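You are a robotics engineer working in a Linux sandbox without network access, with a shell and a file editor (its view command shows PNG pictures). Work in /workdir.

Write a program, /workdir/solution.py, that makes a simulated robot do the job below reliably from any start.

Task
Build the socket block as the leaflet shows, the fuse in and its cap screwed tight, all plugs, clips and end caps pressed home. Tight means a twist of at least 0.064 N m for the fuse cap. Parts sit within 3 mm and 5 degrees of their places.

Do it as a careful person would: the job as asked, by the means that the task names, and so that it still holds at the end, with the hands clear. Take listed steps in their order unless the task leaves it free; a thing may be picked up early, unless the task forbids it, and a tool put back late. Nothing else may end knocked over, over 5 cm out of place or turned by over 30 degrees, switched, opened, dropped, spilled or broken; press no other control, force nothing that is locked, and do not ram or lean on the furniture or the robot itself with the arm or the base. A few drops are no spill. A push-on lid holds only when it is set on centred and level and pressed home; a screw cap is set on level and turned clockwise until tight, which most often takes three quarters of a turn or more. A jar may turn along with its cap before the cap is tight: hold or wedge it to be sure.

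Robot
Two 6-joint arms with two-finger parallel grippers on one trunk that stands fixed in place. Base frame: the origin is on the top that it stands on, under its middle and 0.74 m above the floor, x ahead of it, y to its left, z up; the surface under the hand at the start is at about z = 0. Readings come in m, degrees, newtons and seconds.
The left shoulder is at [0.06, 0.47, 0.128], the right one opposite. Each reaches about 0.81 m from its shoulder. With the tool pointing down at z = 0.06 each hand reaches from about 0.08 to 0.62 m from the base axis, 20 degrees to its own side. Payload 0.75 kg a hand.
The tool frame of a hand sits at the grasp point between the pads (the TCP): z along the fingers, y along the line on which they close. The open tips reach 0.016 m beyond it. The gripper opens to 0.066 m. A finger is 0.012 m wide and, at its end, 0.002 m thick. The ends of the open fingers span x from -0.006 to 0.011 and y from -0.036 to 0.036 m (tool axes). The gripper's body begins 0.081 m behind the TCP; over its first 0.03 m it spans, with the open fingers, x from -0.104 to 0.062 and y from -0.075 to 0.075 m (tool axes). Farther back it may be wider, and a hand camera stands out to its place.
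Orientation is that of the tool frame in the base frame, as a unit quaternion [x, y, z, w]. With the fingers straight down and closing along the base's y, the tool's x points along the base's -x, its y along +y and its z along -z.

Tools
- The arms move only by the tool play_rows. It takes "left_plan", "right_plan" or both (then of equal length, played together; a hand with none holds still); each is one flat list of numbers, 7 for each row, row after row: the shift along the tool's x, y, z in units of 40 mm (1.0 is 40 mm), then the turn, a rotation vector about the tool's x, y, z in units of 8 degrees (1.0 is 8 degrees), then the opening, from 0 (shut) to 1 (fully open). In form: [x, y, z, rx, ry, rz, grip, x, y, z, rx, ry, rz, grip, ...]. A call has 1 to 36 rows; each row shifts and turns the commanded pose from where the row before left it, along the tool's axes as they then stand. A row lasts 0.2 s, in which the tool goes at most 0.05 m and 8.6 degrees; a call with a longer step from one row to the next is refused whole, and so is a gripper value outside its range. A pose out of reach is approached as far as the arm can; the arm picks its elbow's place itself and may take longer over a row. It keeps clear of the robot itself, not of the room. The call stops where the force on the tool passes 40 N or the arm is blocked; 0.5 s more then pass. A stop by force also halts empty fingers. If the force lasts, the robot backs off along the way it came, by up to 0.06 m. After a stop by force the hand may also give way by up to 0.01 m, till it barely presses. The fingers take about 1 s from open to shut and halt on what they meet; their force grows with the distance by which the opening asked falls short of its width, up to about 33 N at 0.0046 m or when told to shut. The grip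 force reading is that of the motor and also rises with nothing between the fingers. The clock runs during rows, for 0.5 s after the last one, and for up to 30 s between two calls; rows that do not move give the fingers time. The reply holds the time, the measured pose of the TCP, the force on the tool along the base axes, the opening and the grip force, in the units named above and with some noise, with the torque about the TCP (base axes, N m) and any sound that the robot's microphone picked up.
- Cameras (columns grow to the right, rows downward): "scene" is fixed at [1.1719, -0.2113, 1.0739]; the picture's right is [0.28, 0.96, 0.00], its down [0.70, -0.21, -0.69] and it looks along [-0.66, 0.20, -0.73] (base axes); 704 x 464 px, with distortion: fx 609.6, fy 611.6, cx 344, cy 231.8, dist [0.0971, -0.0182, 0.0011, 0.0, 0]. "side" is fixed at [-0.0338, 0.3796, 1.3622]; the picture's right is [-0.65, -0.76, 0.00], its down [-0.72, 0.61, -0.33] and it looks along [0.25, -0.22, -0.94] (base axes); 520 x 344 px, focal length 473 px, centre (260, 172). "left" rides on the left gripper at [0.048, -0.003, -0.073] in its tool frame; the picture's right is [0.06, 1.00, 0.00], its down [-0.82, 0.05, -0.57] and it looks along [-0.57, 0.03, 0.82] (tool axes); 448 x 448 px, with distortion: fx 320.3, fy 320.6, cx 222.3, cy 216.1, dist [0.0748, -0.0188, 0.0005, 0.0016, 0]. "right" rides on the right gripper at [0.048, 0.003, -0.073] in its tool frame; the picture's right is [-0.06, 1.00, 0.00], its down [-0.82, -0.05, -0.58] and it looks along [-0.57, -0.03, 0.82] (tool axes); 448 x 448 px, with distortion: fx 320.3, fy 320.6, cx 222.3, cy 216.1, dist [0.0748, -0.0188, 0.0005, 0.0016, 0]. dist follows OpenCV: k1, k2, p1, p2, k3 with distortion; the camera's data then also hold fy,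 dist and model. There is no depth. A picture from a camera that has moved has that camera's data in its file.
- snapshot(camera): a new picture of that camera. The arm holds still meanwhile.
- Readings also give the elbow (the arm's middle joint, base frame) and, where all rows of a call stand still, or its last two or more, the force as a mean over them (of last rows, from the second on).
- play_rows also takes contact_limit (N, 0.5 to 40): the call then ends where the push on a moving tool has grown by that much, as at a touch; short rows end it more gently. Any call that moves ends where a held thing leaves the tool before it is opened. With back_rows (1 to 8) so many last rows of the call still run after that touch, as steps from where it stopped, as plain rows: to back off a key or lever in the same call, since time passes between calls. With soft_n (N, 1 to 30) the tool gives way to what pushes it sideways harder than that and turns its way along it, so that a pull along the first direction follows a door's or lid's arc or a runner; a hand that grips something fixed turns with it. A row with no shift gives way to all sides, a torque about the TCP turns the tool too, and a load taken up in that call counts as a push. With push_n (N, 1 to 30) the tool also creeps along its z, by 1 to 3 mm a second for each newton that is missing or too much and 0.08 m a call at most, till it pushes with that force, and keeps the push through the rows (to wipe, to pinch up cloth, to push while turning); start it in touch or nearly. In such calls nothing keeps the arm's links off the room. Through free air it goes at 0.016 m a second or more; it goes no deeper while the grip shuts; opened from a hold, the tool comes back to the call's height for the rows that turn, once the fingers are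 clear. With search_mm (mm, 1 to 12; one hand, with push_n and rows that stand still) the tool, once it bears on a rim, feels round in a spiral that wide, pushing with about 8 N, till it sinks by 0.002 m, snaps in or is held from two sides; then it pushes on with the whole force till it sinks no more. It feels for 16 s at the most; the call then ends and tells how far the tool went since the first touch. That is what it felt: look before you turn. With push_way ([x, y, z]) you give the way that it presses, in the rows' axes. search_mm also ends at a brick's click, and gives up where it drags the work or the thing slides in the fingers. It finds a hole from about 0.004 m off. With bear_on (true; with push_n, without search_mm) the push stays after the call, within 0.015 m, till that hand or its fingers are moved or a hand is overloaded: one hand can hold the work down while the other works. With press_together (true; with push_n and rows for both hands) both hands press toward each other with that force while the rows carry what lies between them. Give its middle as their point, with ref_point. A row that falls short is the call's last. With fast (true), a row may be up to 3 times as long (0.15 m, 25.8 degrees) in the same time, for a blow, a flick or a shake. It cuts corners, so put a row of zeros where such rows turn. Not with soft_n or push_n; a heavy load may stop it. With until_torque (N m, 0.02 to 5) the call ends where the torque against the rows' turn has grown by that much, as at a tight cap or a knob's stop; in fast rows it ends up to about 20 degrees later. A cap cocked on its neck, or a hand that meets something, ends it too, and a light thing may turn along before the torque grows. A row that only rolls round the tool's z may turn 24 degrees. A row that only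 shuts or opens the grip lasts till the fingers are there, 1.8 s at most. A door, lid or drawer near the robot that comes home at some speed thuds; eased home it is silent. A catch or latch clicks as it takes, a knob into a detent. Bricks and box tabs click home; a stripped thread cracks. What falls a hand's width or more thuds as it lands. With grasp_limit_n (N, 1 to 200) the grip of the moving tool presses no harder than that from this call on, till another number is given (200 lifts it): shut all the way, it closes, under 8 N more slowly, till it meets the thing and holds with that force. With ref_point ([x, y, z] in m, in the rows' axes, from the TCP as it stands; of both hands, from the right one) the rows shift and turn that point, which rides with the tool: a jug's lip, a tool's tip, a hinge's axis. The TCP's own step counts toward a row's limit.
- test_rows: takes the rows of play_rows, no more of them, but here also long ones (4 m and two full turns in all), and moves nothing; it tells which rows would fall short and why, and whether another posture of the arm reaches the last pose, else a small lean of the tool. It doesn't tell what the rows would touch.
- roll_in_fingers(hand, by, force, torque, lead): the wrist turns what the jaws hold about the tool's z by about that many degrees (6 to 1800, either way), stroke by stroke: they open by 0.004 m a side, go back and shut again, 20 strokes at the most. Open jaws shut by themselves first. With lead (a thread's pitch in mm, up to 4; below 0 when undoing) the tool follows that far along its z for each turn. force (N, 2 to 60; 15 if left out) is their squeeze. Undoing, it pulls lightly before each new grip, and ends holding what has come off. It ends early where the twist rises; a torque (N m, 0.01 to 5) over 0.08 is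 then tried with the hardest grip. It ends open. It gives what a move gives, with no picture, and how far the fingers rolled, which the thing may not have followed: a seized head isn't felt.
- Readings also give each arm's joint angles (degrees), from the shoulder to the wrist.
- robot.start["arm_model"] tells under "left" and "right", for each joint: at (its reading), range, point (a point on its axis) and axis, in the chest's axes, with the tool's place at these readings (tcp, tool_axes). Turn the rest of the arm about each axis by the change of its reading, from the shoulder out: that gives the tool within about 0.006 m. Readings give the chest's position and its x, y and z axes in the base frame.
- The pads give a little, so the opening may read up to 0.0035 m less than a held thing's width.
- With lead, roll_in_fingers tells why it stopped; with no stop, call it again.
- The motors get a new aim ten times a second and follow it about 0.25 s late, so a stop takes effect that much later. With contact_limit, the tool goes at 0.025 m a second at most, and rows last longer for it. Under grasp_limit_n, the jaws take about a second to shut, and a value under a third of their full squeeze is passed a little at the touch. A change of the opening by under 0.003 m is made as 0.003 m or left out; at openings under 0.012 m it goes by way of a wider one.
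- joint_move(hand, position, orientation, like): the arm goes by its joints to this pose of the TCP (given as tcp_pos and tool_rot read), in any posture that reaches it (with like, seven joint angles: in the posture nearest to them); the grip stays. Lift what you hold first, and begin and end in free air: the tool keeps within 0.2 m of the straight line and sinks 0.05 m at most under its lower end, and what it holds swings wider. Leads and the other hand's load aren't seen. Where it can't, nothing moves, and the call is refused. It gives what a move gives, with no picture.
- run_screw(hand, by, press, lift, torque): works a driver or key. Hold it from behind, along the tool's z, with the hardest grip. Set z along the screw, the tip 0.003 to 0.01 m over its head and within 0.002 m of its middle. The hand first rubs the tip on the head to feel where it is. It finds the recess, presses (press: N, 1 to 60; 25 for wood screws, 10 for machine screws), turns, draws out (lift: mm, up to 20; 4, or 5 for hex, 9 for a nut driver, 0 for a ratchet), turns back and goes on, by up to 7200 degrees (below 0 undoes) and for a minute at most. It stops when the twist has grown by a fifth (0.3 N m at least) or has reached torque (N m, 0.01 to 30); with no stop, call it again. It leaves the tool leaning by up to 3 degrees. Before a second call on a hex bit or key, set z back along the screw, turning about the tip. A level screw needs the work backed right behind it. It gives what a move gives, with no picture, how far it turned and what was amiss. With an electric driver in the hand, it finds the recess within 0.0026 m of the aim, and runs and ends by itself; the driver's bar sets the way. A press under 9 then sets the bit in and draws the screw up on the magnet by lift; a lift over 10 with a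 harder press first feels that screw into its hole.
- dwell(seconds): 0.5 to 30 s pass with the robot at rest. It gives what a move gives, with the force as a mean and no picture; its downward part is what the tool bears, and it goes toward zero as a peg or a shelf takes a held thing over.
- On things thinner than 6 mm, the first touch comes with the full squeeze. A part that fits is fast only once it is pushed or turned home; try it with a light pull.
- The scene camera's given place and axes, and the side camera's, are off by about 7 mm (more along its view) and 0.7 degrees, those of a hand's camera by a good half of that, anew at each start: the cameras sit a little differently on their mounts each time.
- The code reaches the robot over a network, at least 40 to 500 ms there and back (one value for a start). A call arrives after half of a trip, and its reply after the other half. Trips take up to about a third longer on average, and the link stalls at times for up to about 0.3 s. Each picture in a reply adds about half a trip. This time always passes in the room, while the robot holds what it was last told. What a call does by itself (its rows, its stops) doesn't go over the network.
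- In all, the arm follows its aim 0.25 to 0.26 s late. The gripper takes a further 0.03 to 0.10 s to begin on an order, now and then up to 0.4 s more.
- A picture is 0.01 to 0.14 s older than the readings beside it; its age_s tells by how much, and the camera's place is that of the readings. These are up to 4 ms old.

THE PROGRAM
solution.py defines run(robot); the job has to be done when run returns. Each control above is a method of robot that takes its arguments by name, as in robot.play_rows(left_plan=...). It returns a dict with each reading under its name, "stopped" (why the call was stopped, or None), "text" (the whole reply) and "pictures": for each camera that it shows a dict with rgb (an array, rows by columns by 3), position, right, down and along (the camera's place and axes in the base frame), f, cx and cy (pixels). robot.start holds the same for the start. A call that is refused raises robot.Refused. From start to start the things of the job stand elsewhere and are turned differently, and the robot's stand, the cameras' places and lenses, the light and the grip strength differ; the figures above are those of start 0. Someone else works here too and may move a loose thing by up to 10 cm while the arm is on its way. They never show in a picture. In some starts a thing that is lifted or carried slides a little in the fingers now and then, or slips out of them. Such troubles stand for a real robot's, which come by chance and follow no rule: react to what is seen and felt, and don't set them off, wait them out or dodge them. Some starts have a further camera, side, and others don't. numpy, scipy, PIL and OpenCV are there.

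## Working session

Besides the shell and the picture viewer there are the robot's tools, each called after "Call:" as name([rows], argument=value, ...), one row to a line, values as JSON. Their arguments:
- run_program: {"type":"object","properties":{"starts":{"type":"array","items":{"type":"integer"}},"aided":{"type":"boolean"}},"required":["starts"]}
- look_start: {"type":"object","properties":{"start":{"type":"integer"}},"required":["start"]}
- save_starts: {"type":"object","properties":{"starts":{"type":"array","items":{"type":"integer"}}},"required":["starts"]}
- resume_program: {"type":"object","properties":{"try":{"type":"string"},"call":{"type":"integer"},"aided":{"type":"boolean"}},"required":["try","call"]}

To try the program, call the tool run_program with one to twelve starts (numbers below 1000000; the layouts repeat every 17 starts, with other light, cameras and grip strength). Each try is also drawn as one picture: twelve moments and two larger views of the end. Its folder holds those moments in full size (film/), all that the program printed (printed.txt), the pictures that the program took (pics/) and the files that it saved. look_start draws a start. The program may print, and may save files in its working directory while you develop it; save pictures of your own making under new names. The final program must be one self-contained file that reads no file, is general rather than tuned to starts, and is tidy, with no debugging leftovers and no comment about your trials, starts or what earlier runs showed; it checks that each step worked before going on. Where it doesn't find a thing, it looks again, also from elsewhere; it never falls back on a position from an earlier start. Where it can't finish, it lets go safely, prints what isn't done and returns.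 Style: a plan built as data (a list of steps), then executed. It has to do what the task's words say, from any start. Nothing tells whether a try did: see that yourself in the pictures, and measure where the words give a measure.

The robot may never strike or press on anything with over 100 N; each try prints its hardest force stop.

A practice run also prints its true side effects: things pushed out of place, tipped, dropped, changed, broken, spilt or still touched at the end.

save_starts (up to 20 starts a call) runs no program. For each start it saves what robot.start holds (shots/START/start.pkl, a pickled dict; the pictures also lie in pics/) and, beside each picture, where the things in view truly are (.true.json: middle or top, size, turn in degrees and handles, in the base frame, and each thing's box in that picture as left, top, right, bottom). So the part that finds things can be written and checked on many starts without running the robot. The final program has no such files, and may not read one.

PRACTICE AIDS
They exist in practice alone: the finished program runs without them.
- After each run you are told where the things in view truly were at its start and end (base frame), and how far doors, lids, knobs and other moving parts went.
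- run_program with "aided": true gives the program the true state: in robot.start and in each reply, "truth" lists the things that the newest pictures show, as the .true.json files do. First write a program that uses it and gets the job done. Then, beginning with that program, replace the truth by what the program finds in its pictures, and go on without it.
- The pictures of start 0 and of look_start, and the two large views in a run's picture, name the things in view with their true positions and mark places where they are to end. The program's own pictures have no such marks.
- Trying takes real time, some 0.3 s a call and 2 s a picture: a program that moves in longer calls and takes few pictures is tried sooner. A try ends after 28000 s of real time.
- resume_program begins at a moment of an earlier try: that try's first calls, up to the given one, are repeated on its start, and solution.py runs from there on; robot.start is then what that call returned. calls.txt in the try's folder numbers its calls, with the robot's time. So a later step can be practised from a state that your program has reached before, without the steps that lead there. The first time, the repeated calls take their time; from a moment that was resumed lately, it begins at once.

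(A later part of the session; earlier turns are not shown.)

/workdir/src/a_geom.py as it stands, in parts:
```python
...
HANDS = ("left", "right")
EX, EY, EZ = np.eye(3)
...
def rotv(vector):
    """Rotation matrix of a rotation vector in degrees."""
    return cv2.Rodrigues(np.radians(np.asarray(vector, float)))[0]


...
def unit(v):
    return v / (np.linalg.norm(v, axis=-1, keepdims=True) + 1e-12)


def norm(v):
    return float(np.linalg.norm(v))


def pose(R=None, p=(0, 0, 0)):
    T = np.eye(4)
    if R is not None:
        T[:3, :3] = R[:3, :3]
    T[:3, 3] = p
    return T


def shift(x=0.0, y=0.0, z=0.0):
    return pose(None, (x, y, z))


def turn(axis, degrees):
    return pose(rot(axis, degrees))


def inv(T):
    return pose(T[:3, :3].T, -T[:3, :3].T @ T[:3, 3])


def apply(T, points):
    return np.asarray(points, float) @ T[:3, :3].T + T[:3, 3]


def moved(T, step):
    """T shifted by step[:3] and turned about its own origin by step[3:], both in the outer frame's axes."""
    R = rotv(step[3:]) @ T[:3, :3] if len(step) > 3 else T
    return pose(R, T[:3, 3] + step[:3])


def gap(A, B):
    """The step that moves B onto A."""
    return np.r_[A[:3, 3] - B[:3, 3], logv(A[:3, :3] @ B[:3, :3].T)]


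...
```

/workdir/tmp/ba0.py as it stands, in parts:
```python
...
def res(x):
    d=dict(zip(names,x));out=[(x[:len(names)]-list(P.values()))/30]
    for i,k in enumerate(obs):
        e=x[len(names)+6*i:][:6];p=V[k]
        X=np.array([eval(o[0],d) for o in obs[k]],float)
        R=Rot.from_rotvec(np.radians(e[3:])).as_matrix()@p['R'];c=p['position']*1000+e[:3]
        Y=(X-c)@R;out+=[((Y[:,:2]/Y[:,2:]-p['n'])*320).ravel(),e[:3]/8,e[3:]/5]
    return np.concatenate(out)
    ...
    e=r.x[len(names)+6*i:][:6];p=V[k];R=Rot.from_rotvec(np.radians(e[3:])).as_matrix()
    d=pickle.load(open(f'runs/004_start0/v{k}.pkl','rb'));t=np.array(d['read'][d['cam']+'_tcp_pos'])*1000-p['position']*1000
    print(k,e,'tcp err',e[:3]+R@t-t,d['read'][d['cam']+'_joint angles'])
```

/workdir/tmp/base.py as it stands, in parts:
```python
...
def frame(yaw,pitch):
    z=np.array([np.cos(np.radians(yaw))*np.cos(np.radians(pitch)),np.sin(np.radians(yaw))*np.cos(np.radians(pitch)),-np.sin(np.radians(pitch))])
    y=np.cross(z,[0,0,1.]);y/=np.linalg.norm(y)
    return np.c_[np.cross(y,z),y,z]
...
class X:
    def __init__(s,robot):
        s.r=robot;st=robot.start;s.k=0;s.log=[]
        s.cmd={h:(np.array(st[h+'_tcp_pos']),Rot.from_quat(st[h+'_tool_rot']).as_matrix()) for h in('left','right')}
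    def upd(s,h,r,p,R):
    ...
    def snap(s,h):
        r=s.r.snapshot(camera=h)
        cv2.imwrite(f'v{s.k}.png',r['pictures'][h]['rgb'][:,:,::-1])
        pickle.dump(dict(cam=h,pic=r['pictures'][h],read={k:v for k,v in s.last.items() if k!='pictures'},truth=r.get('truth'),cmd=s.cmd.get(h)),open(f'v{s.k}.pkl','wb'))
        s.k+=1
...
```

Call:
run_program(starts=[0])

```text
start 0: the program ran to its end; ended at 388 s after 387 calls; force stops 0; side effects: none; picture: runs/005_start0/film.png
truly, at the start (base frame, m): switch module middle [0.494, -0.008, 0.033], turned 65.0 degrees; white outlet module middle [0.466, 0.309, 0.03], turned -180.0 degrees; grey outlet module middle [0.428, -0.096, 0.03], turned 93.0 degrees; red outlet module middle [0.47, 0.075, 0.03], turned -90.0 degrees; charger module middle [0.463, -0.199, 0.03], turned -109.0 degrees; data module middle [0.47, 0.155, 0.03], turned -90.0 degrees; fuse middle [0.375, -0.34, 0.028], turned -90.0 degrees; end cap middle [0.142, 0.332, 0.009], turned 130.0 degrees; end cap middle [0.411, 0.308, 0.019], turned 10.0 degrees; fuse cap middle [0.518, -0.344, 0.02], turned 7.0 degrees; cord clip middle [0.181, -0.336, 0.009], turned 78.0 degrees; cord clip middle [0.371, -0.309, 0.019], turned 72.0 degrees; outlet tester middle [0.297, 0.376, 0.037], turned 179.0 degrees; plug timer middle [0.488, 0.391, 0.03], turned 14.0 degrees; phone charger middle [0.402, 0.43, 0.025], turned -86.0 degrees; memory stick middle [0.24, -0.265, 0.042], turned 0.0 degrees
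truly, at the end (base frame, m): switch module middle [0.494, -0.008, 0.033], turned 64.0 degrees; white outlet module middle [0.466, 0.309, 0.03], turned -180.0 degrees; grey outlet module middle [0.428, -0.096, 0.03], turned 93.0 degrees; red outlet module middle [0.47, 0.075, 0.03], turned -90.0 degrees; charger module middle [0.463, -0.199, 0.03], turned -109.0 degrees; data module middle [0.47, 0.155, 0.03], turned -90.0 degrees; fuse middle [0.375, -0.34, 0.028], turned -90.0 degrees; end cap middle [0.142, 0.332, 0.009], turned 130.0 degrees; end cap middle [0.411, 0.308, 0.019], turned 10.0 degrees; fuse cap middle [0.518, -0.344, 0.02], turned 7.0 degrees; cord clip middle [0.181, -0.336, 0.009], turned 78.0 degrees; cord clip middle [0.371, -0.309, 0.019], turned 72.0 degrees; outlet tester middle [0.297, 0.376, 0.037], turned 179.0 degrees; plug timer middle [0.488, 0.391, 0.03], turned 14.0 degrees; phone charger middle [0.402, 0.43, 0.025], turned -86.0 degrees; memory stick middle [0.24, -0.265, 0.042], turned 0.0 degrees
    ["left hand out of reach, approached as far as the arm can: row 9 (row 9: the arm would meet the robot's body; short by 0.007 m and 5.0 degrees)"]
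```

```bash
cd /workdir; python3 - <<'EOF'
import cv2,numpy as np,pickle
ims=[]
for k in (60,63,65,126,129,131):
    im=cv2.imread(f'runs/005_start0/v{k}.png').astype(float)
    d=pickle.load(open(f'runs/005_start0/v{k}.pkl','rb'));print(k,d['read'][d['cam']+'_width'])
    ims.append((255*(im/255)**0.55).astype(np.uint8))
cv2.imwrite('tmp/a.png',np.vstack([np.hstack(ims[:3]),np.hstack(ims[3:])]))
EOF
```

```text
60 0.0659
63 0.026
65 0.0
126 0.0659
129 0.026
131 0.0
```

View /workdir/tmp/a.png

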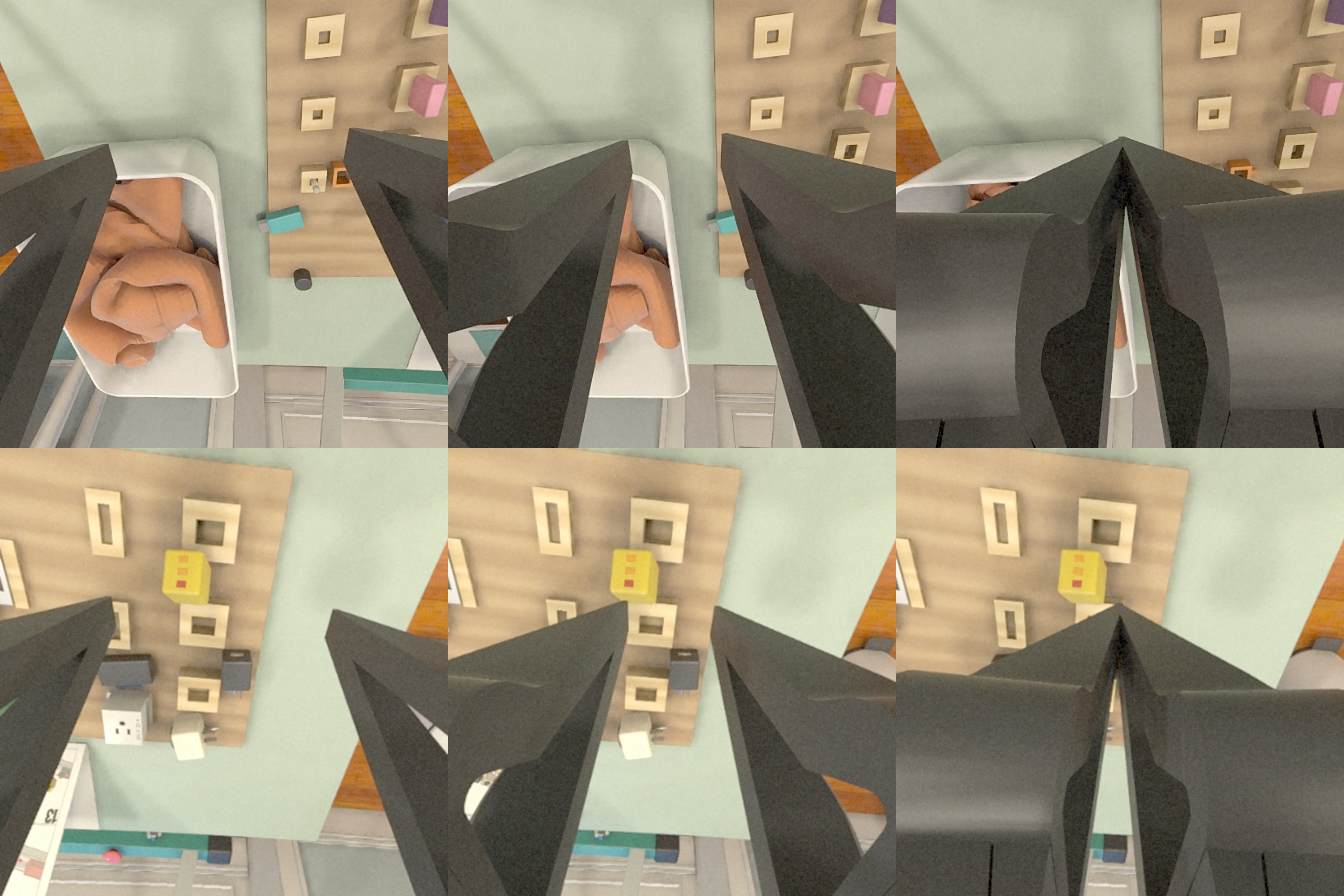

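```bash
cd /workdir; cat > src/b_shape.py <<'EOF'


# ---------------------------------------------------------------- shapes

class Shape:
    """Points along the edges of a rigid thing, and the blocks that make it opaque, in its own frame."""

    def __init__(self, spacing=2.0):
        self.spacing = spacing
        self.rows = []
        self.blocks = []
        self.spots = []

    def count(self, length):
        return max(1, int(round(length / self.spacing)))

    def edge(self, a, b, n1, n2=None, radius=0.0, weight=1.0):
        """A straight edge between faces with normals n1 and n2; with a radius, the core of a rounded edge."""
        a, b = np.asarray(a, float), np.asarray(b, float)
        n = self.count(norm(b - a))
        rest = np.r_[unit(b - a), n1, n1 if n2 is None else n2, radius, weight, norm(b - a) / n]
        for f in (np.arange(n) + 0.5) / n:
            self.rows.append(np.r_[a + f * (b - a), rest])
        return self

    def block(self, lo, hi, inset=0.3):
        self.blocks.append((np.asarray(lo, float) + inset, np.asarray(hi, float) - inset))
        return self

    def box(self, lo, hi, radius=0.0, weight=1.0, foot=1.0):
        """A box; foot weighs the edges of its lowest face."""
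        self.block(lo, hi, 0.3 + 0.43 * radius)
        ends = np.array([np.add(lo, radius), np.subtract(hi, radius)], float)
        for k, i, j in ((0, 1, 2), (1, 0, 2), (2, 0, 1)):
            for si, sj in itertools.product((0, 1), repeat=2):
                a, b = ends.copy()
                a[i] = b[i] = ends[si, i]
                a[j] = b[j] = ends[sj, j]
                w = weight * (foot if j == 2 and sj == 0 else 1.0)
                if w > 0:
                    self.edge(a, b, np.eye(3)[i] * (2 * si - 1), np.eye(3)[j] * (2 * sj - 1), radius, w)
        return self

    def rect(self, x0, x1, y0, y1, z, weight=1.0):
        corners = [(x0, y0, z), (x1, y0, z), (x1, y1, z), (x0, y1, z)]
        for a, b in zip(corners, corners[1:] + corners[:1]):
            self.edge(a, b, EZ, weight=weight)
        return self

    def circle(self, x, y, z, radius, face=EZ, rim=False, weight=1.0):
        n = max(12, self.count(2 * np.pi * radius))
        for a in np.arange(n) * 2 * np.pi / n:
            out = np.array([np.cos(a), np.sin(a), 0])
            self.rows.append(np.r_[(x, y, z) + radius * out, np.cross(EZ, out), face, out if rim else face,
                                   0, weight, 2 * np.pi * radius / n])
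        return self

    def rod(self, x, y, z0, z1, radius, weight=1.0, ends=(1.0, 1.0)):
        """A cylinder along z; ends weighs its two rims."""
        self.block((x - 0.72 * radius, y - 0.72 * radius, z0), (x + 0.72 * radius, y + 0.72 * radius, z1), 0.2)
        for side in (-1, 1):
            self.edge((x, y, z0), (x, y, z1), np.zeros(3), radius=side * radius, weight=weight)
        for z, face, w in ((z0, -EZ, ends[0]), (z1, EZ, ends[1])):
            if w > 0:
                self.circle(x, y, z, radius, face, True, weight * w)
        return self

    def done(self):
        rows = np.array(self.rows)
        self.p, self.t, self.n1, self.n2 = (rows[:, 3 * i:3 * i + 3] for i in range(4))
        self.radius, self.weight, self.length = rows[:, 12:].T
        self.lo = np.array([b[0] for b in self.blocks]).reshape(-1, 3)
        self.hi = np.array([b[1] for b in self.blocks]).reshape(-1, 3)
        self.reach = float(np.linalg.norm(self.p, axis=1).max() + np.abs(self.radius).max())
        return self

    def facing(self, eye):
        """The edge points as seen from eye (own frame): places, weights (0 where turned away), outward normals."""
        v = unit(eye - self.p)
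        f1, f2 = (self.n1 * v).sum(1), (self.n2 * v).sum(1)
        side = unit(np.cross(self.t, v))
        mid = self.n1 + self.n2
        is_rod = ~mid.any(1)
        side *= np.where(is_rod, np.sign(self.radius), np.sign((side * mid).sum(1)))[:, None]
        outline = is_rod | (f1 * f2 < 0)
        out = np.where(outline[:, None], side, mid * 0.7071)
        weight = self.weight * (is_rod | (np.maximum(f1, f2) > 0.06))
        weight = weight * np.where((self.radius != 0) & ~outline, 0.15, 1.0)
        return self.p + np.abs(self.radius)[:, None] * out, weight, side * outline[:, None]

    def entry(self, points, eye):
        """For rays from the eye to points (own frame): the share of the way at which each meets a block."""
        d = points - eye
        d = 1 / np.where(np.abs(d) < 1e-9, 1e-9, d)[:, None, :]
        t0, t1 = (self.lo - eye) * d, (self.hi - eye) * d
        near, far = np.minimum(t0, t1).max(2), np.maximum(t0, t1).min(2)
        return np.where((near < far) & (far > 0), near, np.inf).min(1, initial=np.inf)


def hidden(points, eye, bodies):
    """Which points are behind one of the bodies, given as (shape, pose)."""
    out = np.zeros(len(points), bool)
    rays = unit(points - eye)
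    for shape, T in bodies:
        to_body = T[:3, 3] - eye
        near = ~out & (to_body @ to_body - (rays @ to_body) ** 2 < shape.reach ** 2)
        if near.any() and len(shape.lo):
            back = inv(T)
            out[near] = shape.entry(apply(back, points[near]), apply(back, eye)) < 1
    return out
EOF
cat > src/d_view.py <<'EOF'


# ---------------------------------------------------------------- pictures and fitting

class View:
    """One picture, its lens, and the best estimate of its camera's pose."""

    def __init__(self, picture):
        self.image = cv2.GaussianBlur(np.asarray(picture["rgb"]).astype(np.float32), (0, 0), 0.6)
        self.height, self.width = self.image.shape[:2]
        self.f = np.array([picture["f"], picture.get("fy", picture["f"])], float)
        self.centre = np.array([picture["cx"], picture["cy"]], float)
        self.dist = np.array(picture.get("dist", np.zeros(5)), float)
        u, _, vt = np.linalg.svd(np.c_[picture["right"], picture["down"], picture["along"]])
        self.read = pose(u @ vt, 1000 * np.array(picture["position"], float))
        self.pose = self.read
        self.free = np.zeros((self.height, self.width), np.uint8)
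        self.free[3:-3, 3:-3] = 1
        self.cache = {}

    def project(self, points, camera=None):
        """Pixels and depths of points."""
        camera = self.pose if camera is None else camera
        local = (points - camera[:3, 3]) @ camera[:3, :3]
        depth = np.maximum(local[..., 2], 1.0)
        x, y = local[..., 0] / depth, local[..., 1] / depth
        k1, k2, p1, p2 = self.dist[:4]
        r2 = np.minimum(x * x + y * y, 1.5)
        k = 1 + r2 * (k1 + k2 * r2)
        xy = np.clip(x * y, -1, 1)
        u = x * k + 2 * p1 * xy + p2 * (r2 + 2 * np.minimum(x * x, 1.5))
        v = y * k + 2 * p2 * xy + p1 * (r2 + 2 * np.minimum(y * y, 1.5))
        return np.stack([u, v], -1) * self.f + self.centre, depth

    def rays(self, pixels):
        K = np.array([[self.f[0], 0, self.centre[0]], [0, self.f[1], self.centre[1]], [0, 0, 1]])
        flat = cv2.undistortPoints(np.asarray(pixels, float).reshape(-1, 1, 2), K, self.dist)[:, 0]
        return np.c_[flat, np.ones(len(flat))] @ self.pose[:3, :3].T

    def at_height(self, pixels, z):
        d = self.rays(pixels)
        return self.pose[:3, 3] + d * ((z - self.pose[2, 3]) / np.minimum(d[:, 2], -1e-3))[:, None]

    def shows(self, pixels):
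        """Which pixels lie in the picture and clear of the fingers."""
        u = np.clip(np.round(pixels[..., 0]), 0, self.width - 1).astype(int)
        v = np.clip(np.round(pixels[..., 1]), 0, self.height - 1).astype(int)
        return self.free[v, u] > 0

    def sample(self, pixels, image=None):
        pixels = np.asarray(pixels, np.float32)
        flat = pixels.reshape(-1, 2)
        rows = -(-len(flat) // 512)
        padded = np.zeros((rows * 512, 2), np.float32)
        padded[:len(flat)] = flat
        out = cv2.remap(self.image if image is None else image, padded.reshape(rows, 512, 2), None,
                        cv2.INTER_LINEAR, borderMode=cv2.BORDER_REPLICATE)
        return out.reshape(rows * 512, -1)[:len(flat)].reshape(pixels.shape[:-1] + out.shape[2:])


class Trace:
    """The edge points of one body that a view should show, and the picture's edges that go with them."""

    def __init__(self, view, camera, shape, T, blockers=()):
        eye = camera[:3, 3]
        local, weight, outward = shape.facing(apply(inv(T), eye))
        points = apply(T, local)
        pixels, depth = view.project(points, camera)
        keep = np.flatnonzero((weight > 0) & (depth > 20) & view.shows(pixels))
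        keep = keep[~hidden(points[keep], eye, [(shape, T), *blockers])]
        along = view.project(points[keep] + 0.1 * shape.t[keep] @ T[:3, :3].T, camera)[0] - pixels[keep]
        size = np.linalg.norm(along, axis=1) * 10 * shape.length[keep]
        self.view, self.index, self.local, self.pixels = view, keep, local[keep], pixels[keep]
        self.along = unit(along)
        self.normal = self.along[:, ::-1] * (1, -1)
        self.weight = weight[keep] * np.minimum(size / 5, 1.5)
        outer = view.project(points[keep] + 0.1 * outward[keep] @ T[:3, :3].T, camera)[0] - self.pixels
        self.outline = outward[keep].any(1)
        self.normal[(outer * self.normal).sum(1) < 0] *= -1
        self.offset = self.strength = np.zeros(len(keep))

    def search(self, span):
        """Finds the likeliest edge within span pixels along each point's normal."""
        if not len(self.index):
            return self
        steps = np.arange(-span - 2, span + 3, dtype=float)
        line = self.pixels[:, None, :] + steps[None, :, None] * self.normal[:, None, :]
        taps = line[:, :, None, :] + np.array([-1.6, 0, 1.6])[:, None] * self.along[:, None, None, :]
        profile = self.view.sample(taps).mean(2)
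        slope = np.linalg.norm(profile[:, 2:] - profile[:, :-2], axis=2)
        contrast = slope / (profile[:, 1:-1].mean(2) + 60) * self.view.shows(line[:, 1:-1])
        mid, before, after = slope[:, 1:-1], slope[:, :-2], slope[:, 2:]
        peak = (mid >= before) & (mid > after) & (contrast[:, 1:-1] > 0.03)
        merit = np.minimum(contrast[:, 1:-1], 0.3) ** 0.6 * np.exp(-0.5 * (steps[2:-2] / (0.6 * span)) ** 2) * peak
        rows, best = np.arange(len(merit)), merit.argmax(1)
        a, b, c = before[rows, best], mid[rows, best], after[rows, best]
        self.offset = steps[2:-2][best] + np.clip(0.5 * (a - c) / np.minimum(a - 2 * b + c, -1e-6), -0.5, 0.5)
        self.strength = np.clip(contrast[rows, best + 1] / 0.12, 0, 1) * peak[rows, best]
        return self

    def equations(self, camera, T):
        """Misses in pixels, and their change with a step of the body and with one of the camera."""
        points = apply(T, self.local)
        pixels, depth = self.view.project(points, camera)
        miss = ((pixels - self.pixels) * self.normal).sum(1) - self.offset
        flat = (pixels - self.view.centre) / self.view.f
        g = np.c_[self.normal, -(self.normal * flat).sum(1)] * (self.view.f[0] / depth)[:, None] @ camera[:3, :3].T
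        by_body = np.c_[g, np.radians(np.cross(points - T[:3, 3], g))]
        by_camera = -np.c_[g, np.radians(np.cross(points - camera[:3, 3], g))]
        return miss, by_body, by_camera

    def support(self, tolerance=1.2):
        """The length of edge that the picture confirms, in points of weight one."""
        return float((self.weight * np.minimum(1, 2 * self.strength) * np.exp(-0.5 * (self.offset / tolerance) ** 2)).sum())


def spread(*sigmas):
    return np.diag(np.square(np.array(sigmas, float)))


def carried(cov, source, target):
    """The covariance of a step about the point source, as one about the point target."""
    M = np.eye(6)
    M[:3, 3:] = np.radians(np.cross(np.eye(3), target - source)).T
    return M @ cov @ M.T


class Node:
    """A pose that a fit may change: it starts at its prior, and without a covariance it is fixed."""

    def __init__(self, T, cov=None, prior=None):
        self.T, self.cov = T, cov
        self.prior = T if prior is None else prior
        self.info = None if cov is None else np.linalg.inv(cov)
        self.support = self.expected = 0.0

    @property
    def share(self):
        return self.support / max(self.expected, 1.0)


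def fit(terms, spans=(8, 5, 3, 2), blockers=()):
    """Lays the edges of bodies on those in pictures. A term is (view, camera node, shape, body node)."""
    nodes = list({id(n): n for term in terms for n in (term[1], term[3]) if n.info is not None}.values())
    slot = {id(n): slice(6 * i, 6 * i + 6) for i, n in enumerate(nodes)}
    H = np.eye(6 * len(nodes))
    for span in (*spans, None):
        traces = []
        for view, camera, shape, body in terms:
            others = [(s, b.T) for v, _, s, b in terms if v is view and s is not shape]
            traces.append(Trace(view, camera.T, shape, body.T, [*others, *blockers]).search(span or 3))
        for scale in (0.7, 0.4, 0.3) if span and nodes else ():
            H, b = np.zeros_like(H), np.zeros(len(H))
            for node in nodes:
                s = slot[id(node)]
                H[s, s] += node.info
                b[s] += node.info @ gap(node.prior, node.T)
            for trace, (_, camera, _, body) in zip(traces, terms):
                miss, by_body, by_camera = trace.equations(camera.T, body.T)
                w = trace.weight * trace.strength / (1 + (miss / (scale * span)) ** 2) ** 2 / (0.6 + 0.1 * span * span)
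                moving = [(slot[id(n)], J) for n, J in ((body, by_body), (camera, by_camera)) if id(n) in slot]
                for s, J in moving:
                    b[s] -= J.T @ (w * miss)
                    for s2, J2 in moving:
                        H[s, s2] += (J.T * w) @ J2
            step = np.linalg.solve(H, b)
            for node in nodes:
                node.T = moved(node.T, step[slot[id(node)]])
    cov = np.linalg.inv(H)
    for node in {id(n): n for term in terms for n in (term[1], term[3])}.values():
        mine = [t for t, term in zip(traces, terms) if node is term[1] or node is term[3]]
        node.support, node.expected = sum(t.support() for t in mine), sum(t.weight.sum() for t in mine)
        if id(node) in slot:
            node.cov = cov[slot[id(node)], slot[id(node)]]
    return traces


def edge_maps(view):
    """Edge contrast of the picture in eight directions, widened for a coarse search."""
    if "edges" not in view.cache:
        image = cv2.GaussianBlur(view.image, (0, 0), 0.8)
        gx, gy = cv2.Sobel(image, -1, 1, 0) / 4, cv2.Sobel(image, -1, 0, 1) / 4
        xx, xy, yy = (gx * gx).sum(2), (gx * gy).sum(2), (gy * gy).sum(2)
        contrast = np.minimum(np.sqrt(xx + yy) / (image.mean(2) + 60), 0.2) / 0.2
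        direction = np.arctan2(2 * xy, xx - yy)
        maps = []
        for k in range(8):
            layer = contrast * np.maximum(np.cos(direction - k * np.pi / 4), 0) ** 3 * view.free
            layer = cv2.GaussianBlur(cv2.dilate(layer.astype(np.float32), np.ones((3, 3))), (0, 0), 1.2)
            maps.append(layer - 0.7 * cv2.blur(layer, (25, 25)))
        view.cache["edges"] = np.array(maps) * view.free
    return view.cache["edges"]


def best_shifts(view, traces, radius, count=1):
    """The shifts in pixels that best lay the traces on the picture's edges, as (merit, shift)."""
    pixels, normal, weight = (np.concatenate([getattr(t, k) for t in traces]) for k in ("pixels", "normal", "weight"))
    if weight.sum() < 5:
        return []
    maps = np.pad(edge_maps(view), ((0, 0), (radius, radius), (radius, radius)))
    layer = np.round(np.arctan2(normal[:, 1], normal[:, 0]) * 8 / np.pi).astype(int) % 8
    total = np.zeros((2 * radius + 1, 2 * radius + 1), np.float32)
    for (u, v), k, w in zip(np.round(pixels).astype(int), layer, weight):
        total += w * maps[k, v:v + 2 * radius + 1, u:u + 2 * radius + 1]
    out = []
    for _ in range(count):
        v, u = np.unravel_index(total.argmax(), total.shape)
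        out.append((float(total[v, u] / weight.sum()), np.array([u - radius, v - radius], float)))
        cv2.circle(total, (int(u), int(v)), 6, -1e3, -1)
    return out


def find_camera(view, camera, cov, bodies, blockers=(), radius=40, rolls=(-4, -2, 0, 2, 4)):
    """The camera's pose from fixed bodies, searched widely round a guess."""
    guesses = []
    for roll in rolls:
        rolled = camera @ turn(EZ, roll)
        traces = [Trace(view, rolled, s, T, [b for b in [*bodies, *blockers] if b[0] is not s]) for s, T in bodies]
        for merit, (du, dv) in best_shifts(view, traces, radius, 2):
            guesses.append((merit, rolled @ pose(rotv(np.degrees([dv, -du, 0]) / (1.15 * view.f[0])))))
    best = Node(camera, cov)
    for _, guess in sorted(guesses, key=lambda g: -g[0])[:4]:
        node = Node(guess, cov, camera)
        fit([(view, node, s, Node(T)) for s, T in bodies], (10, 7, 5, 3, 2), blockers)
        if node.support > best.support:
            best = node
    return best
EOF
cat > tmp/lib.py <<'EOF'
import glob,pickle,json,time,sys,os
for f in sorted(glob.glob('/workdir/src/*.py')): exec(compile(open(f).read(),f,'exec'))
np.set_printoptions(precision=2,suppress=True,linewidth=170)
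def draw(view,traces,scale=2,gamma=0.8,crop=None):
    im=(255*(np.clip(view.image,0,255)/255)**gamma).astype(np.uint8)[:,:,::-1]
    im=cv2.resize(im,None,fx=scale,fy=scale,interpolation=cv2.INTER_CUBIC)
    for t in traces:
        for p,o,s in zip(t.pixels,t.offset,t.strength):
            c=(0,255,0) if s>0 and abs(o)<0.8 else (0,255,255) if s>0 and abs(o)<2 else (0,0,255)
            q=(p+0.5)*scale-0.5
            cv2.circle(im,(int(round(q[0]*8)),int(round(q[1]*8))),8 if scale>=2 else 5,c,-1,cv2.LINE_AA,3)
    if crop is not None:
        c,r=crop; im=cv2.getRectSubPix(im,(int(2*r*scale),int(2*r*scale)),(float(c[0]*scale),float(c[1]*scale)))
    return im
def mont(ims,nc,name='tmp/a.png',labels=None):
    ims=[np.ascontiguousarray(i) for i in ims]
    if labels is not None:
        for i,s in zip(ims,labels): cv2.putText(i,str(s),(4,16),0,0.5,(255,0,255),2)
    while len(ims)%nc: ims.append(ims[0]*0)
    cv2.imwrite('/workdir/'+name,np.vstack([np.hstack(ims[i:i+nc]) for i in range(0,len(ims),nc)]))
class Counted:
    """makes Shape.count repeatable for finite differences"""
    def __init__(s,build): s.build=build; s.counts=None
    def __call__(s,P,fresh=False):
        orig=Shape.count
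        if fresh or s.counts is None:
            s.counts=[]
            def c(self,l): n=orig(self,l); s.counts.append(n); return n
        else:
            it=iter(s.counts)
            def c(self,l): return next(it)
        Shape.count=c
        try: return s.build(P)
        finally: Shape.count=orig
def bundle(build,P,sig,terms,spans=(5,3,2),blockers=lambda v:(),verbose=True):
    """build(P)->{name:shape}; terms: (view,camnode,shape name,body node). Optimises P and the nodes."""
    B=Counted(build); names=[k for k in P if sig.get(k,sig['*'])>0]; P0=dict(P); P=dict(P)
    nodes=list({id(n):n for t in terms for n in (t[1],t[3]) if n.info is not None}.values())
    m=len(names); slot={id(n):np.arange(m+6*i,m+6*i+6) for i,n in enumerate(nodes)}; N=m+6*len(nodes)
    byview={}
    for t in terms: byview.setdefault(id(t[0]),[]).append(t)
    for span in spans:
        S=B(P,True); D={k:B({**P,k:P[k]+0.05}) for k in names}
        dep={n:[k for k in names if not(np.array_equal(D[k][n].p,S[n].p) and np.array_equal(D[k][n].radius,S[n].radius))] for n in S}
        data=[]
        for view,cam,n,body in terms:
            tr=Trace(view,cam.T,S[n],body.T,[(S[t[2]],t[3].T) for t in byview[id(view)] if t[3] is not body or t[2]!=n]+list(blockers(view))).search(span)
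            if not len(tr.index): data.append(None); continue
            miss,Jb,Jc=tr.equations(cam.T,body.T); eye=apply(inv(body.T),cam.T[:3,3]); gl=Jb[:,:3]@body.T[:3,:3]
            Js=[((D[k][n].facing(eye)[0][tr.index]-tr.local)*gl).sum(1)/0.05 for k in dep[n]]
            Js=[np.where(abs(j)>30,0,j) for j in Js]
            J=[np.array(Js).T.reshape(len(miss),-1)]; idx=[np.array([names.index(k) for k in dep[n]],int)]
            for nd,JJ in ((body,Jb),(cam,Jc)):
                if id(nd) in slot: J.append(JJ); idx.append(slot[id(nd)])
            data.append((tr,miss,np.hstack(J),np.concatenate(idx)))
        x=np.zeros(N)
        for sc in (0.7,0.4,0.3,0.3):
            H=np.zeros((N,N)); b=np.zeros(N)
            for i,k in enumerate(names): w=1/sig.get(k,sig['*'])**2; H[i,i]+=w; b[i]+=w*(P0[k]-P[k])
            for nd in nodes: s=slot[id(nd)]; H[np.ix_(s,s)]+=nd.info; b[s]+=nd.info@gap(nd.prior,nd.T)
            for d in data:
                if d is None: continue
                tr,miss,J,idx=d; r=miss+J@x[idx]; w=tr.weight*tr.strength/(1+(r/(sc*span))**2)**2
                H[np.ix_(idx,idx)]+=(J.T*w)@J; b[idx]-=J.T@(w*miss)
            x=np.linalg.solve(H,b)
        for i,k in enumerate(names): P[k]+=x[i]
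        for nd in nodes: nd.T=moved(nd.T,x[slot[id(nd)]])
        if verbose: print('span',span,'share',round(sum(d[0].support() for d in data if d)/sum(d[0].weight.sum() for d in data if d),3),flush=True)
    sd=np.sqrt(np.diag(np.linalg.inv(H)))
    if verbose: print(' '.join(f'{k}={P[k]:.2f}'+(f'(±{sd[i]:.1f})' if sd[i]>0.25 else '') for i,k in enumerate(names)))
    return P,[d[0] if d else None for d in data]
def tool_read(r,h): return pose(Rotation.from_quat(r[h+'_tool_rot']).as_matrix(),1000*np.array(r[h+'_tcp_pos']))
EOF
cat > tmp/fingers.py <<'EOF'
exec(open('/workdir/tmp/lib.py').read())
P=dict(xn=6,xf=-6,zt=16,yi=0,yo=2,ax=20,ay=30,cx=-14,cy=0.5,zt2=16)
def build(P):
    g=type('o',(),P);out={}
    for s in (-1,1):
        S=Shape(1.0); n=-EZ+EX
        S.edge((g.xn,s*g.yo,g.zt),(g.ax,s*g.ay,-12),n).edge((g.xn,s*g.yi,g.zt),(g.xf,s*g.yi,g.zt2),n).edge((g.xf,s*g.yi,g.zt2),(g.cx,s*g.cy,-35),n)
        out[s]=S.done()
    return out
# back-project hand-read pixels for a first guess
for s in range(17):
    st=pickle.load(open(f'/workdir/shots/{s}/start.pkl','rb'))
    for h in HANDS:
        v=View(st['pictures'][h]); M=inv(tool_read(st,h))@v.read
        if s<6: print(s,h,M[:3,3],M[:3,2],M[:3,0],v.f,v.centre,v.dist*100,v.image.shape)
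st=pickle.load(open(f'/workdir/shots/0/start.pkl','rb'))
for h,px in (('right',[(107,145),(116,177),(0,181),(8,447),(349,129),(343,162),(447,141),(447,372)]),('left',[(111,149),(116,181),(0,186),(0,430),(333,161),(325,191),(447,203),(427,447)])):
    v=View(st['pictures'][h]); v.pose=inv(tool_read(st,h))@v.read
    d=v.rays(px); print(h,v.pose[:3,3]+d*((np.array([-33]*4+[33]*4)-v.pose[1,3])/d[:,1])[:,None])
EOF
python3 tmp/fingers.py
```

```text
0 left [ 46.98  -3.07 -72.36] [-0.58  0.03  0.82] [0.06 1.   0.  ] [320.3 320.6] [222.3 216.1] [ 7.48 -1.88  0.05  0.16  0.  ] (448, 448, 3)
0 right [ 48.74   2.81 -73.03] [-0.57 -0.03  0.82] [-0.06  1.    0.  ] [320.3 320.6] [222.3 216.1] [ 7.48 -1.88  0.05  0.16  0.  ] (448, 448, 3)
1 left [ 47.42  -4.02 -72.05] [-0.57  0.04  0.82] [ 0.06  1.   -0.  ] [320.3 320.6] [222.3 216.1] [ 7.48 -1.88  0.05  0.16  0.  ] (448, 448, 3)
1 right [ 48.33   3.46 -73.05] [-0.57 -0.03  0.82] [-0.06  1.   -0.  ] [320.3 320.6] [222.3 216.1] [ 7.48 -1.88  0.05  0.16  0.  ] (448, 448, 3)
2 left [ 47.08  -2.76 -72.34] [-0.57  0.03  0.82] [0.06 1.   0.  ] [320.3 320.6] [222.3 216.1] [ 7.48 -1.88  0.05  0.16  0.  ] (448, 448, 3)
2 right [ 48.18   2.16 -73.04] [-0.58 -0.04  0.82] [-0.06  1.    0.  ] [320.3 320.6] [222.3 216.1] [ 7.48 -1.88  0.05  0.16  0.  ] (448, 448, 3)
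3 left [ 46.83  -2.52 -72.36] [-0.57  0.04  0.82] [ 0.06  1.   -0.  ] [320.3 320.6] [222.3 216.1] [ 7.48 -1.88  0.05  0.16  0.  ] (448, 448, 3)
3 right [ 48.09   1.82 -72.93] [-0.57 -0.03  0.82] [-0.06  1.   -0.  ] [320.3 320.6] [222.3 216.1] [ 7.48 -1.88  0.05  0.16  0.  ] (448, 448, 3)
4 left [ 46.53  -2.77 -72.35] [-0.57  0.03  0.82] [0.06 1.   0.  ] [320.3 320.6] [222.3 216.1] [ 7.48 -1.88  0.05  0.16  0.  ] (448, 448, 3)
4 right [ 48.08   2.66 -72.73] [-0.57 -0.04  0.82] [-0.06  1.    0.  ] [320.3 320.6] [222.3 216.1] [ 7.48 -1.88  0.05  0.16  0.  ] (448, 448, 3)
5 left [ 48.32  -2.32 -72.04] [-0.57  0.04  0.82] [ 0.06  1.   -0.  ] [320.3 320.6] [222.3 216.1] [ 7.48 -1.88  0.05  0.16  0.  ] (448, 448, 3)
5 right [ 47.13   2.81 -72.84] [-0.57 -0.03  0.82] [-0.06  1.   -0.  ] [320.3 320.6] [222.3 216.1] [ 7.48 -1.88  0.05  0.16  0.  ] (448, 448, 3)
right [[ 13.34 -33.    16.  ]
 [  2.94 -33.    15.86]
 [ 25.88 -33.   -28.32]
 [ -7.18 -33.   -51.53]
 [ 17.54  33.     7.04]
 [  8.49  33.     6.97]
 [ 28.91  33.   -29.12]
 [ -0.05  33.   -45.98]]
left [[  6.91 -33.    15.34]
 [ -3.63 -33.    15.38]
 [ 21.8  -33.   -32.  ]
 [-10.01 -33.   -49.78]
 [  6.03  33.    17.63]
 [ -4.18  33.    17.06]
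 [ 21.46  33.   -29.66]
 [-11.74  33.   -49.74]]
```

```bash
cd /workdir; cat > tmp/fingers.py <<'EOF'
exec(open('/workdir/tmp/lib.py').read())
P=dict(xn=6,xf=-4.5,zt=16,yo=1,ax=14,ay=18,cx=-10,cy=2,zt2=16)
def build(P):
    g=type('o',(),P);out={}
    for s in (-1,1):
        S=Shape(1.0); n=-EZ+EX
        S.edge((g.xn,s*g.yo,g.zt),(g.ax,s*g.ay,-12),n).edge((g.xn,0,g.zt),(g.xf,0,g.zt2),n).edge((g.xf,0,g.zt2),(g.cx,s*g.cy,-35),n)
        out[s]=S.done()
    return out
S=build(P);terms=[];cams={}
def bodies(w): return [(s,Node(shift(0,s*w/2))) for s in (-1,1)]
for s in range(17):
    st=pickle.load(open(f'/workdir/shots/{s}/start.pkl','rb'))
    for h in HANDS:
        v=View(st['pictures'][h]); M=inv(tool_read(st,h))@v.read; cov=spread(3,3,3,.25,.25,.25)
        best=None
        for dx,dy,dz in itertools.product((-4,0,4),repeat=3):
            n=Node(shift(dx,dy,dz)@M,cov,M); fit([(v,n,S[k],b) for k,b in bodies(st[h+'_width']*1000)],(14,10,7,4))
            if best is None or n.support>best.support: best=n
        cams[s,h]=n=Node(best.T,cov,M); terms+=[(v,n,k,b) for k,b in bodies(st[h+'_width']*1000)]
for k in (61,62,63,127,128,129):
    d=pickle.load(open(f'runs/005_start0/v{k}.pkl','rb'));h=d['cam'];v=View(d['pic'])
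    terms+=[(v,cams[0,h],k,b) for k,b in bodies(d['read'][h+'_width']*1000)]
P,tr=bundle(build,P,{'*':5,'zt':0.2},terms,(12,9,6,4,3,2,2))
G=np.array([gap(n.T,n.prior) for n in cams.values()]);print(G.mean(0),G.std(0));print(G[:4]); print(np.mean([n.prior[:3,3] for (s,h),n in cams.items() if h=='left'],0),np.mean([n.prior[:3,3] for (s,h),n in cams.items() if h=='right'],0))
mont([draw(terms[i][0],[t for t in tr[i:i+2] if t],1) for i in (0,6,20,68,72,78)],3)
pickle.dump({k:n.T for k,n in cams.items()},open('tmp/mounts.pkl','wb'))
EOF
time python3 tmp/fingers.py
```

```text
span 12 share 0.29
span 9 share 0.478
span 6 share 0.831
span 4 share 0.86
span 3 share 0.854
span 2 share 0.847
span 2 share 0.844
xn=10.60(±0.5) xf=0.78(±0.5) zt=15.50 yo=2.03(±0.6) ax=16.08(±0.5) ay=14.00(±0.5) cx=-17.13(±0.5) cy=4.88 zt2=15.22(±0.3)
[-0.05  0.17  3.33 -0.01  0.01  0.  ] [3.4  2.67 4.45 0.21 0.16 0.23]
[[-0.26  1.33  6.41 -0.35  0.46 -0.79]
 [-5.03 -1.25  2.92  0.13  0.15  0.55]
 [-3.84 -2.51  9.96  0.03  0.01  0.05]
 [-4.34  0.55 16.58 -0.45  0.01  0.06]]
[ 47.58  -2.96 -72.31] [ 47.81   2.84 -72.94]
real	0m10.817s
user	0m10.971s
sys	0m0.152s
```

View /workdir/tmp/a.png

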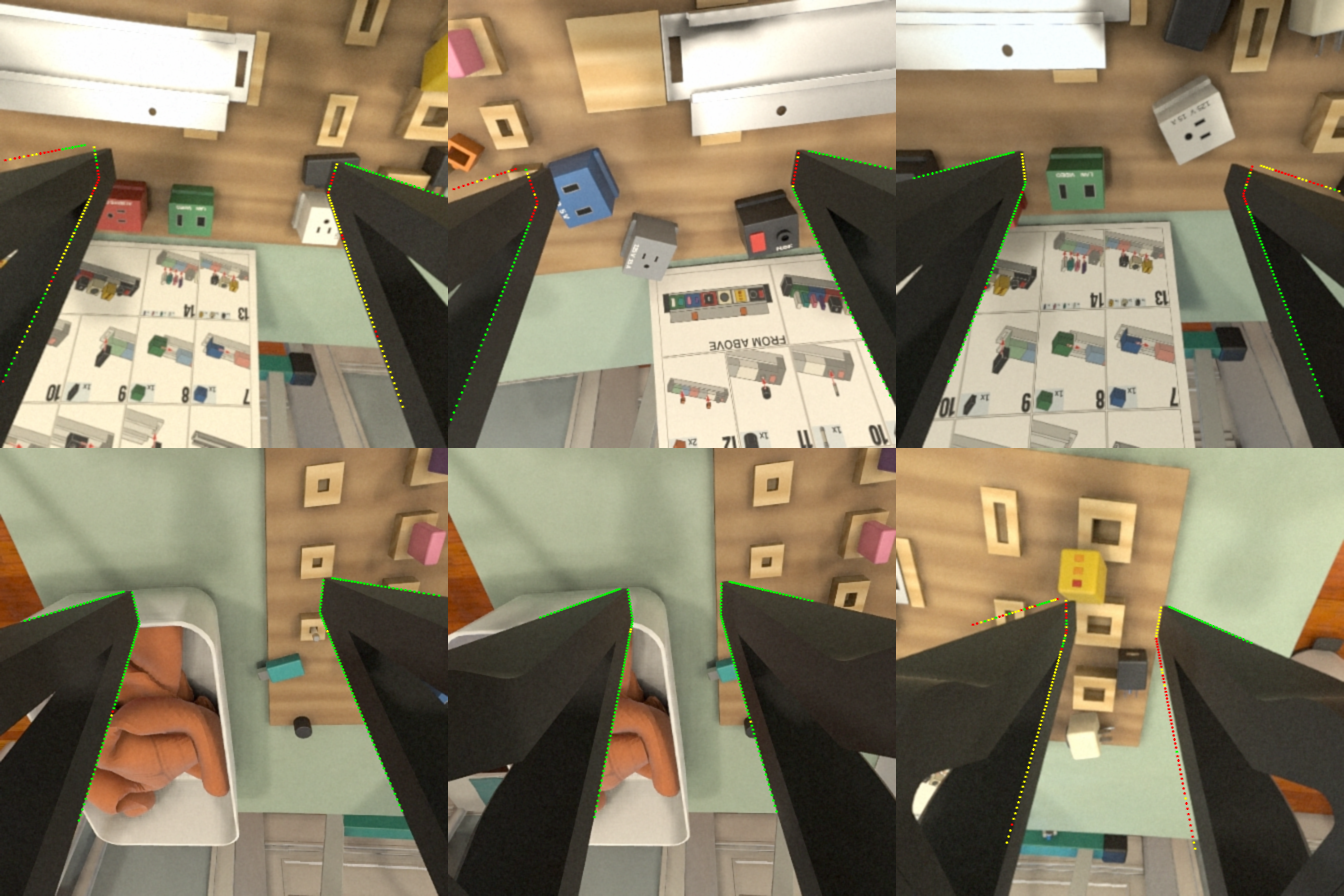

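```bash
cd /workdir; python3 - <<'EOF'
s=open('tmp/fingers.py').read()
s=s.replace("S=build(P);","""import copy
def maskview(v):
    m=copy.copy(v); g=v.image.max(2); m.image=cv2.GaussianBlur(np.repeat((g>82)[:,:,None],3,2).astype(np.float32)*200,(0,0),1.0); return m
P=dict(xn=6,xf=-4.5,zt=16,yo=1,ax=12,ay=14,cx=-20,cy=4,zt2=16)
S=build(P);""")
s=s.replace("fit([(v,n,S[k],b)","fit([(mv,n,S[k],b)").replace("best=None\n","best=None;mv=maskview(v)\n").replace("(14,10,7,4)","(20,14,10,7,4)").replace("(12,9,6,4,3,2,2)","(4,3,3,2,2)")
open('tmp/fingers.py','w').write(s)
EOF
time python3 tmp/fingers.py
```

```text
span 4 share 0.874
span 3 share 0.972
span 3 share 0.974
span 2 share 0.974
span 2 share 0.973
xn=8.47(±0.5) xf=-1.44(±0.5) zt=16.02 yo=2.01(±0.5) ax=14.11(±0.5) ay=14.02(±0.4) cx=-19.80(±0.5) cy=5.05 zt2=16.12
[-0.08  0.4  -0.07 -0.01 -0.    0.03] [3.55 2.08 4.68 0.21 0.17 0.25]
[[ 1.41  0.05 -1.06 -0.22  0.42 -0.04]
 [-7.21 -1.23  3.7   0.14  0.13  0.56]
 [-0.27  5.82  1.16 -0.26 -0.09 -0.11]
 [-2.49 -1.4   9.37 -0.39 -0.18  0.66]]
[ 47.58  -2.96 -72.31] [ 47.81   2.84 -72.94]
real	0m13.109s
user	0m13.256s
sys	0m0.156s
```

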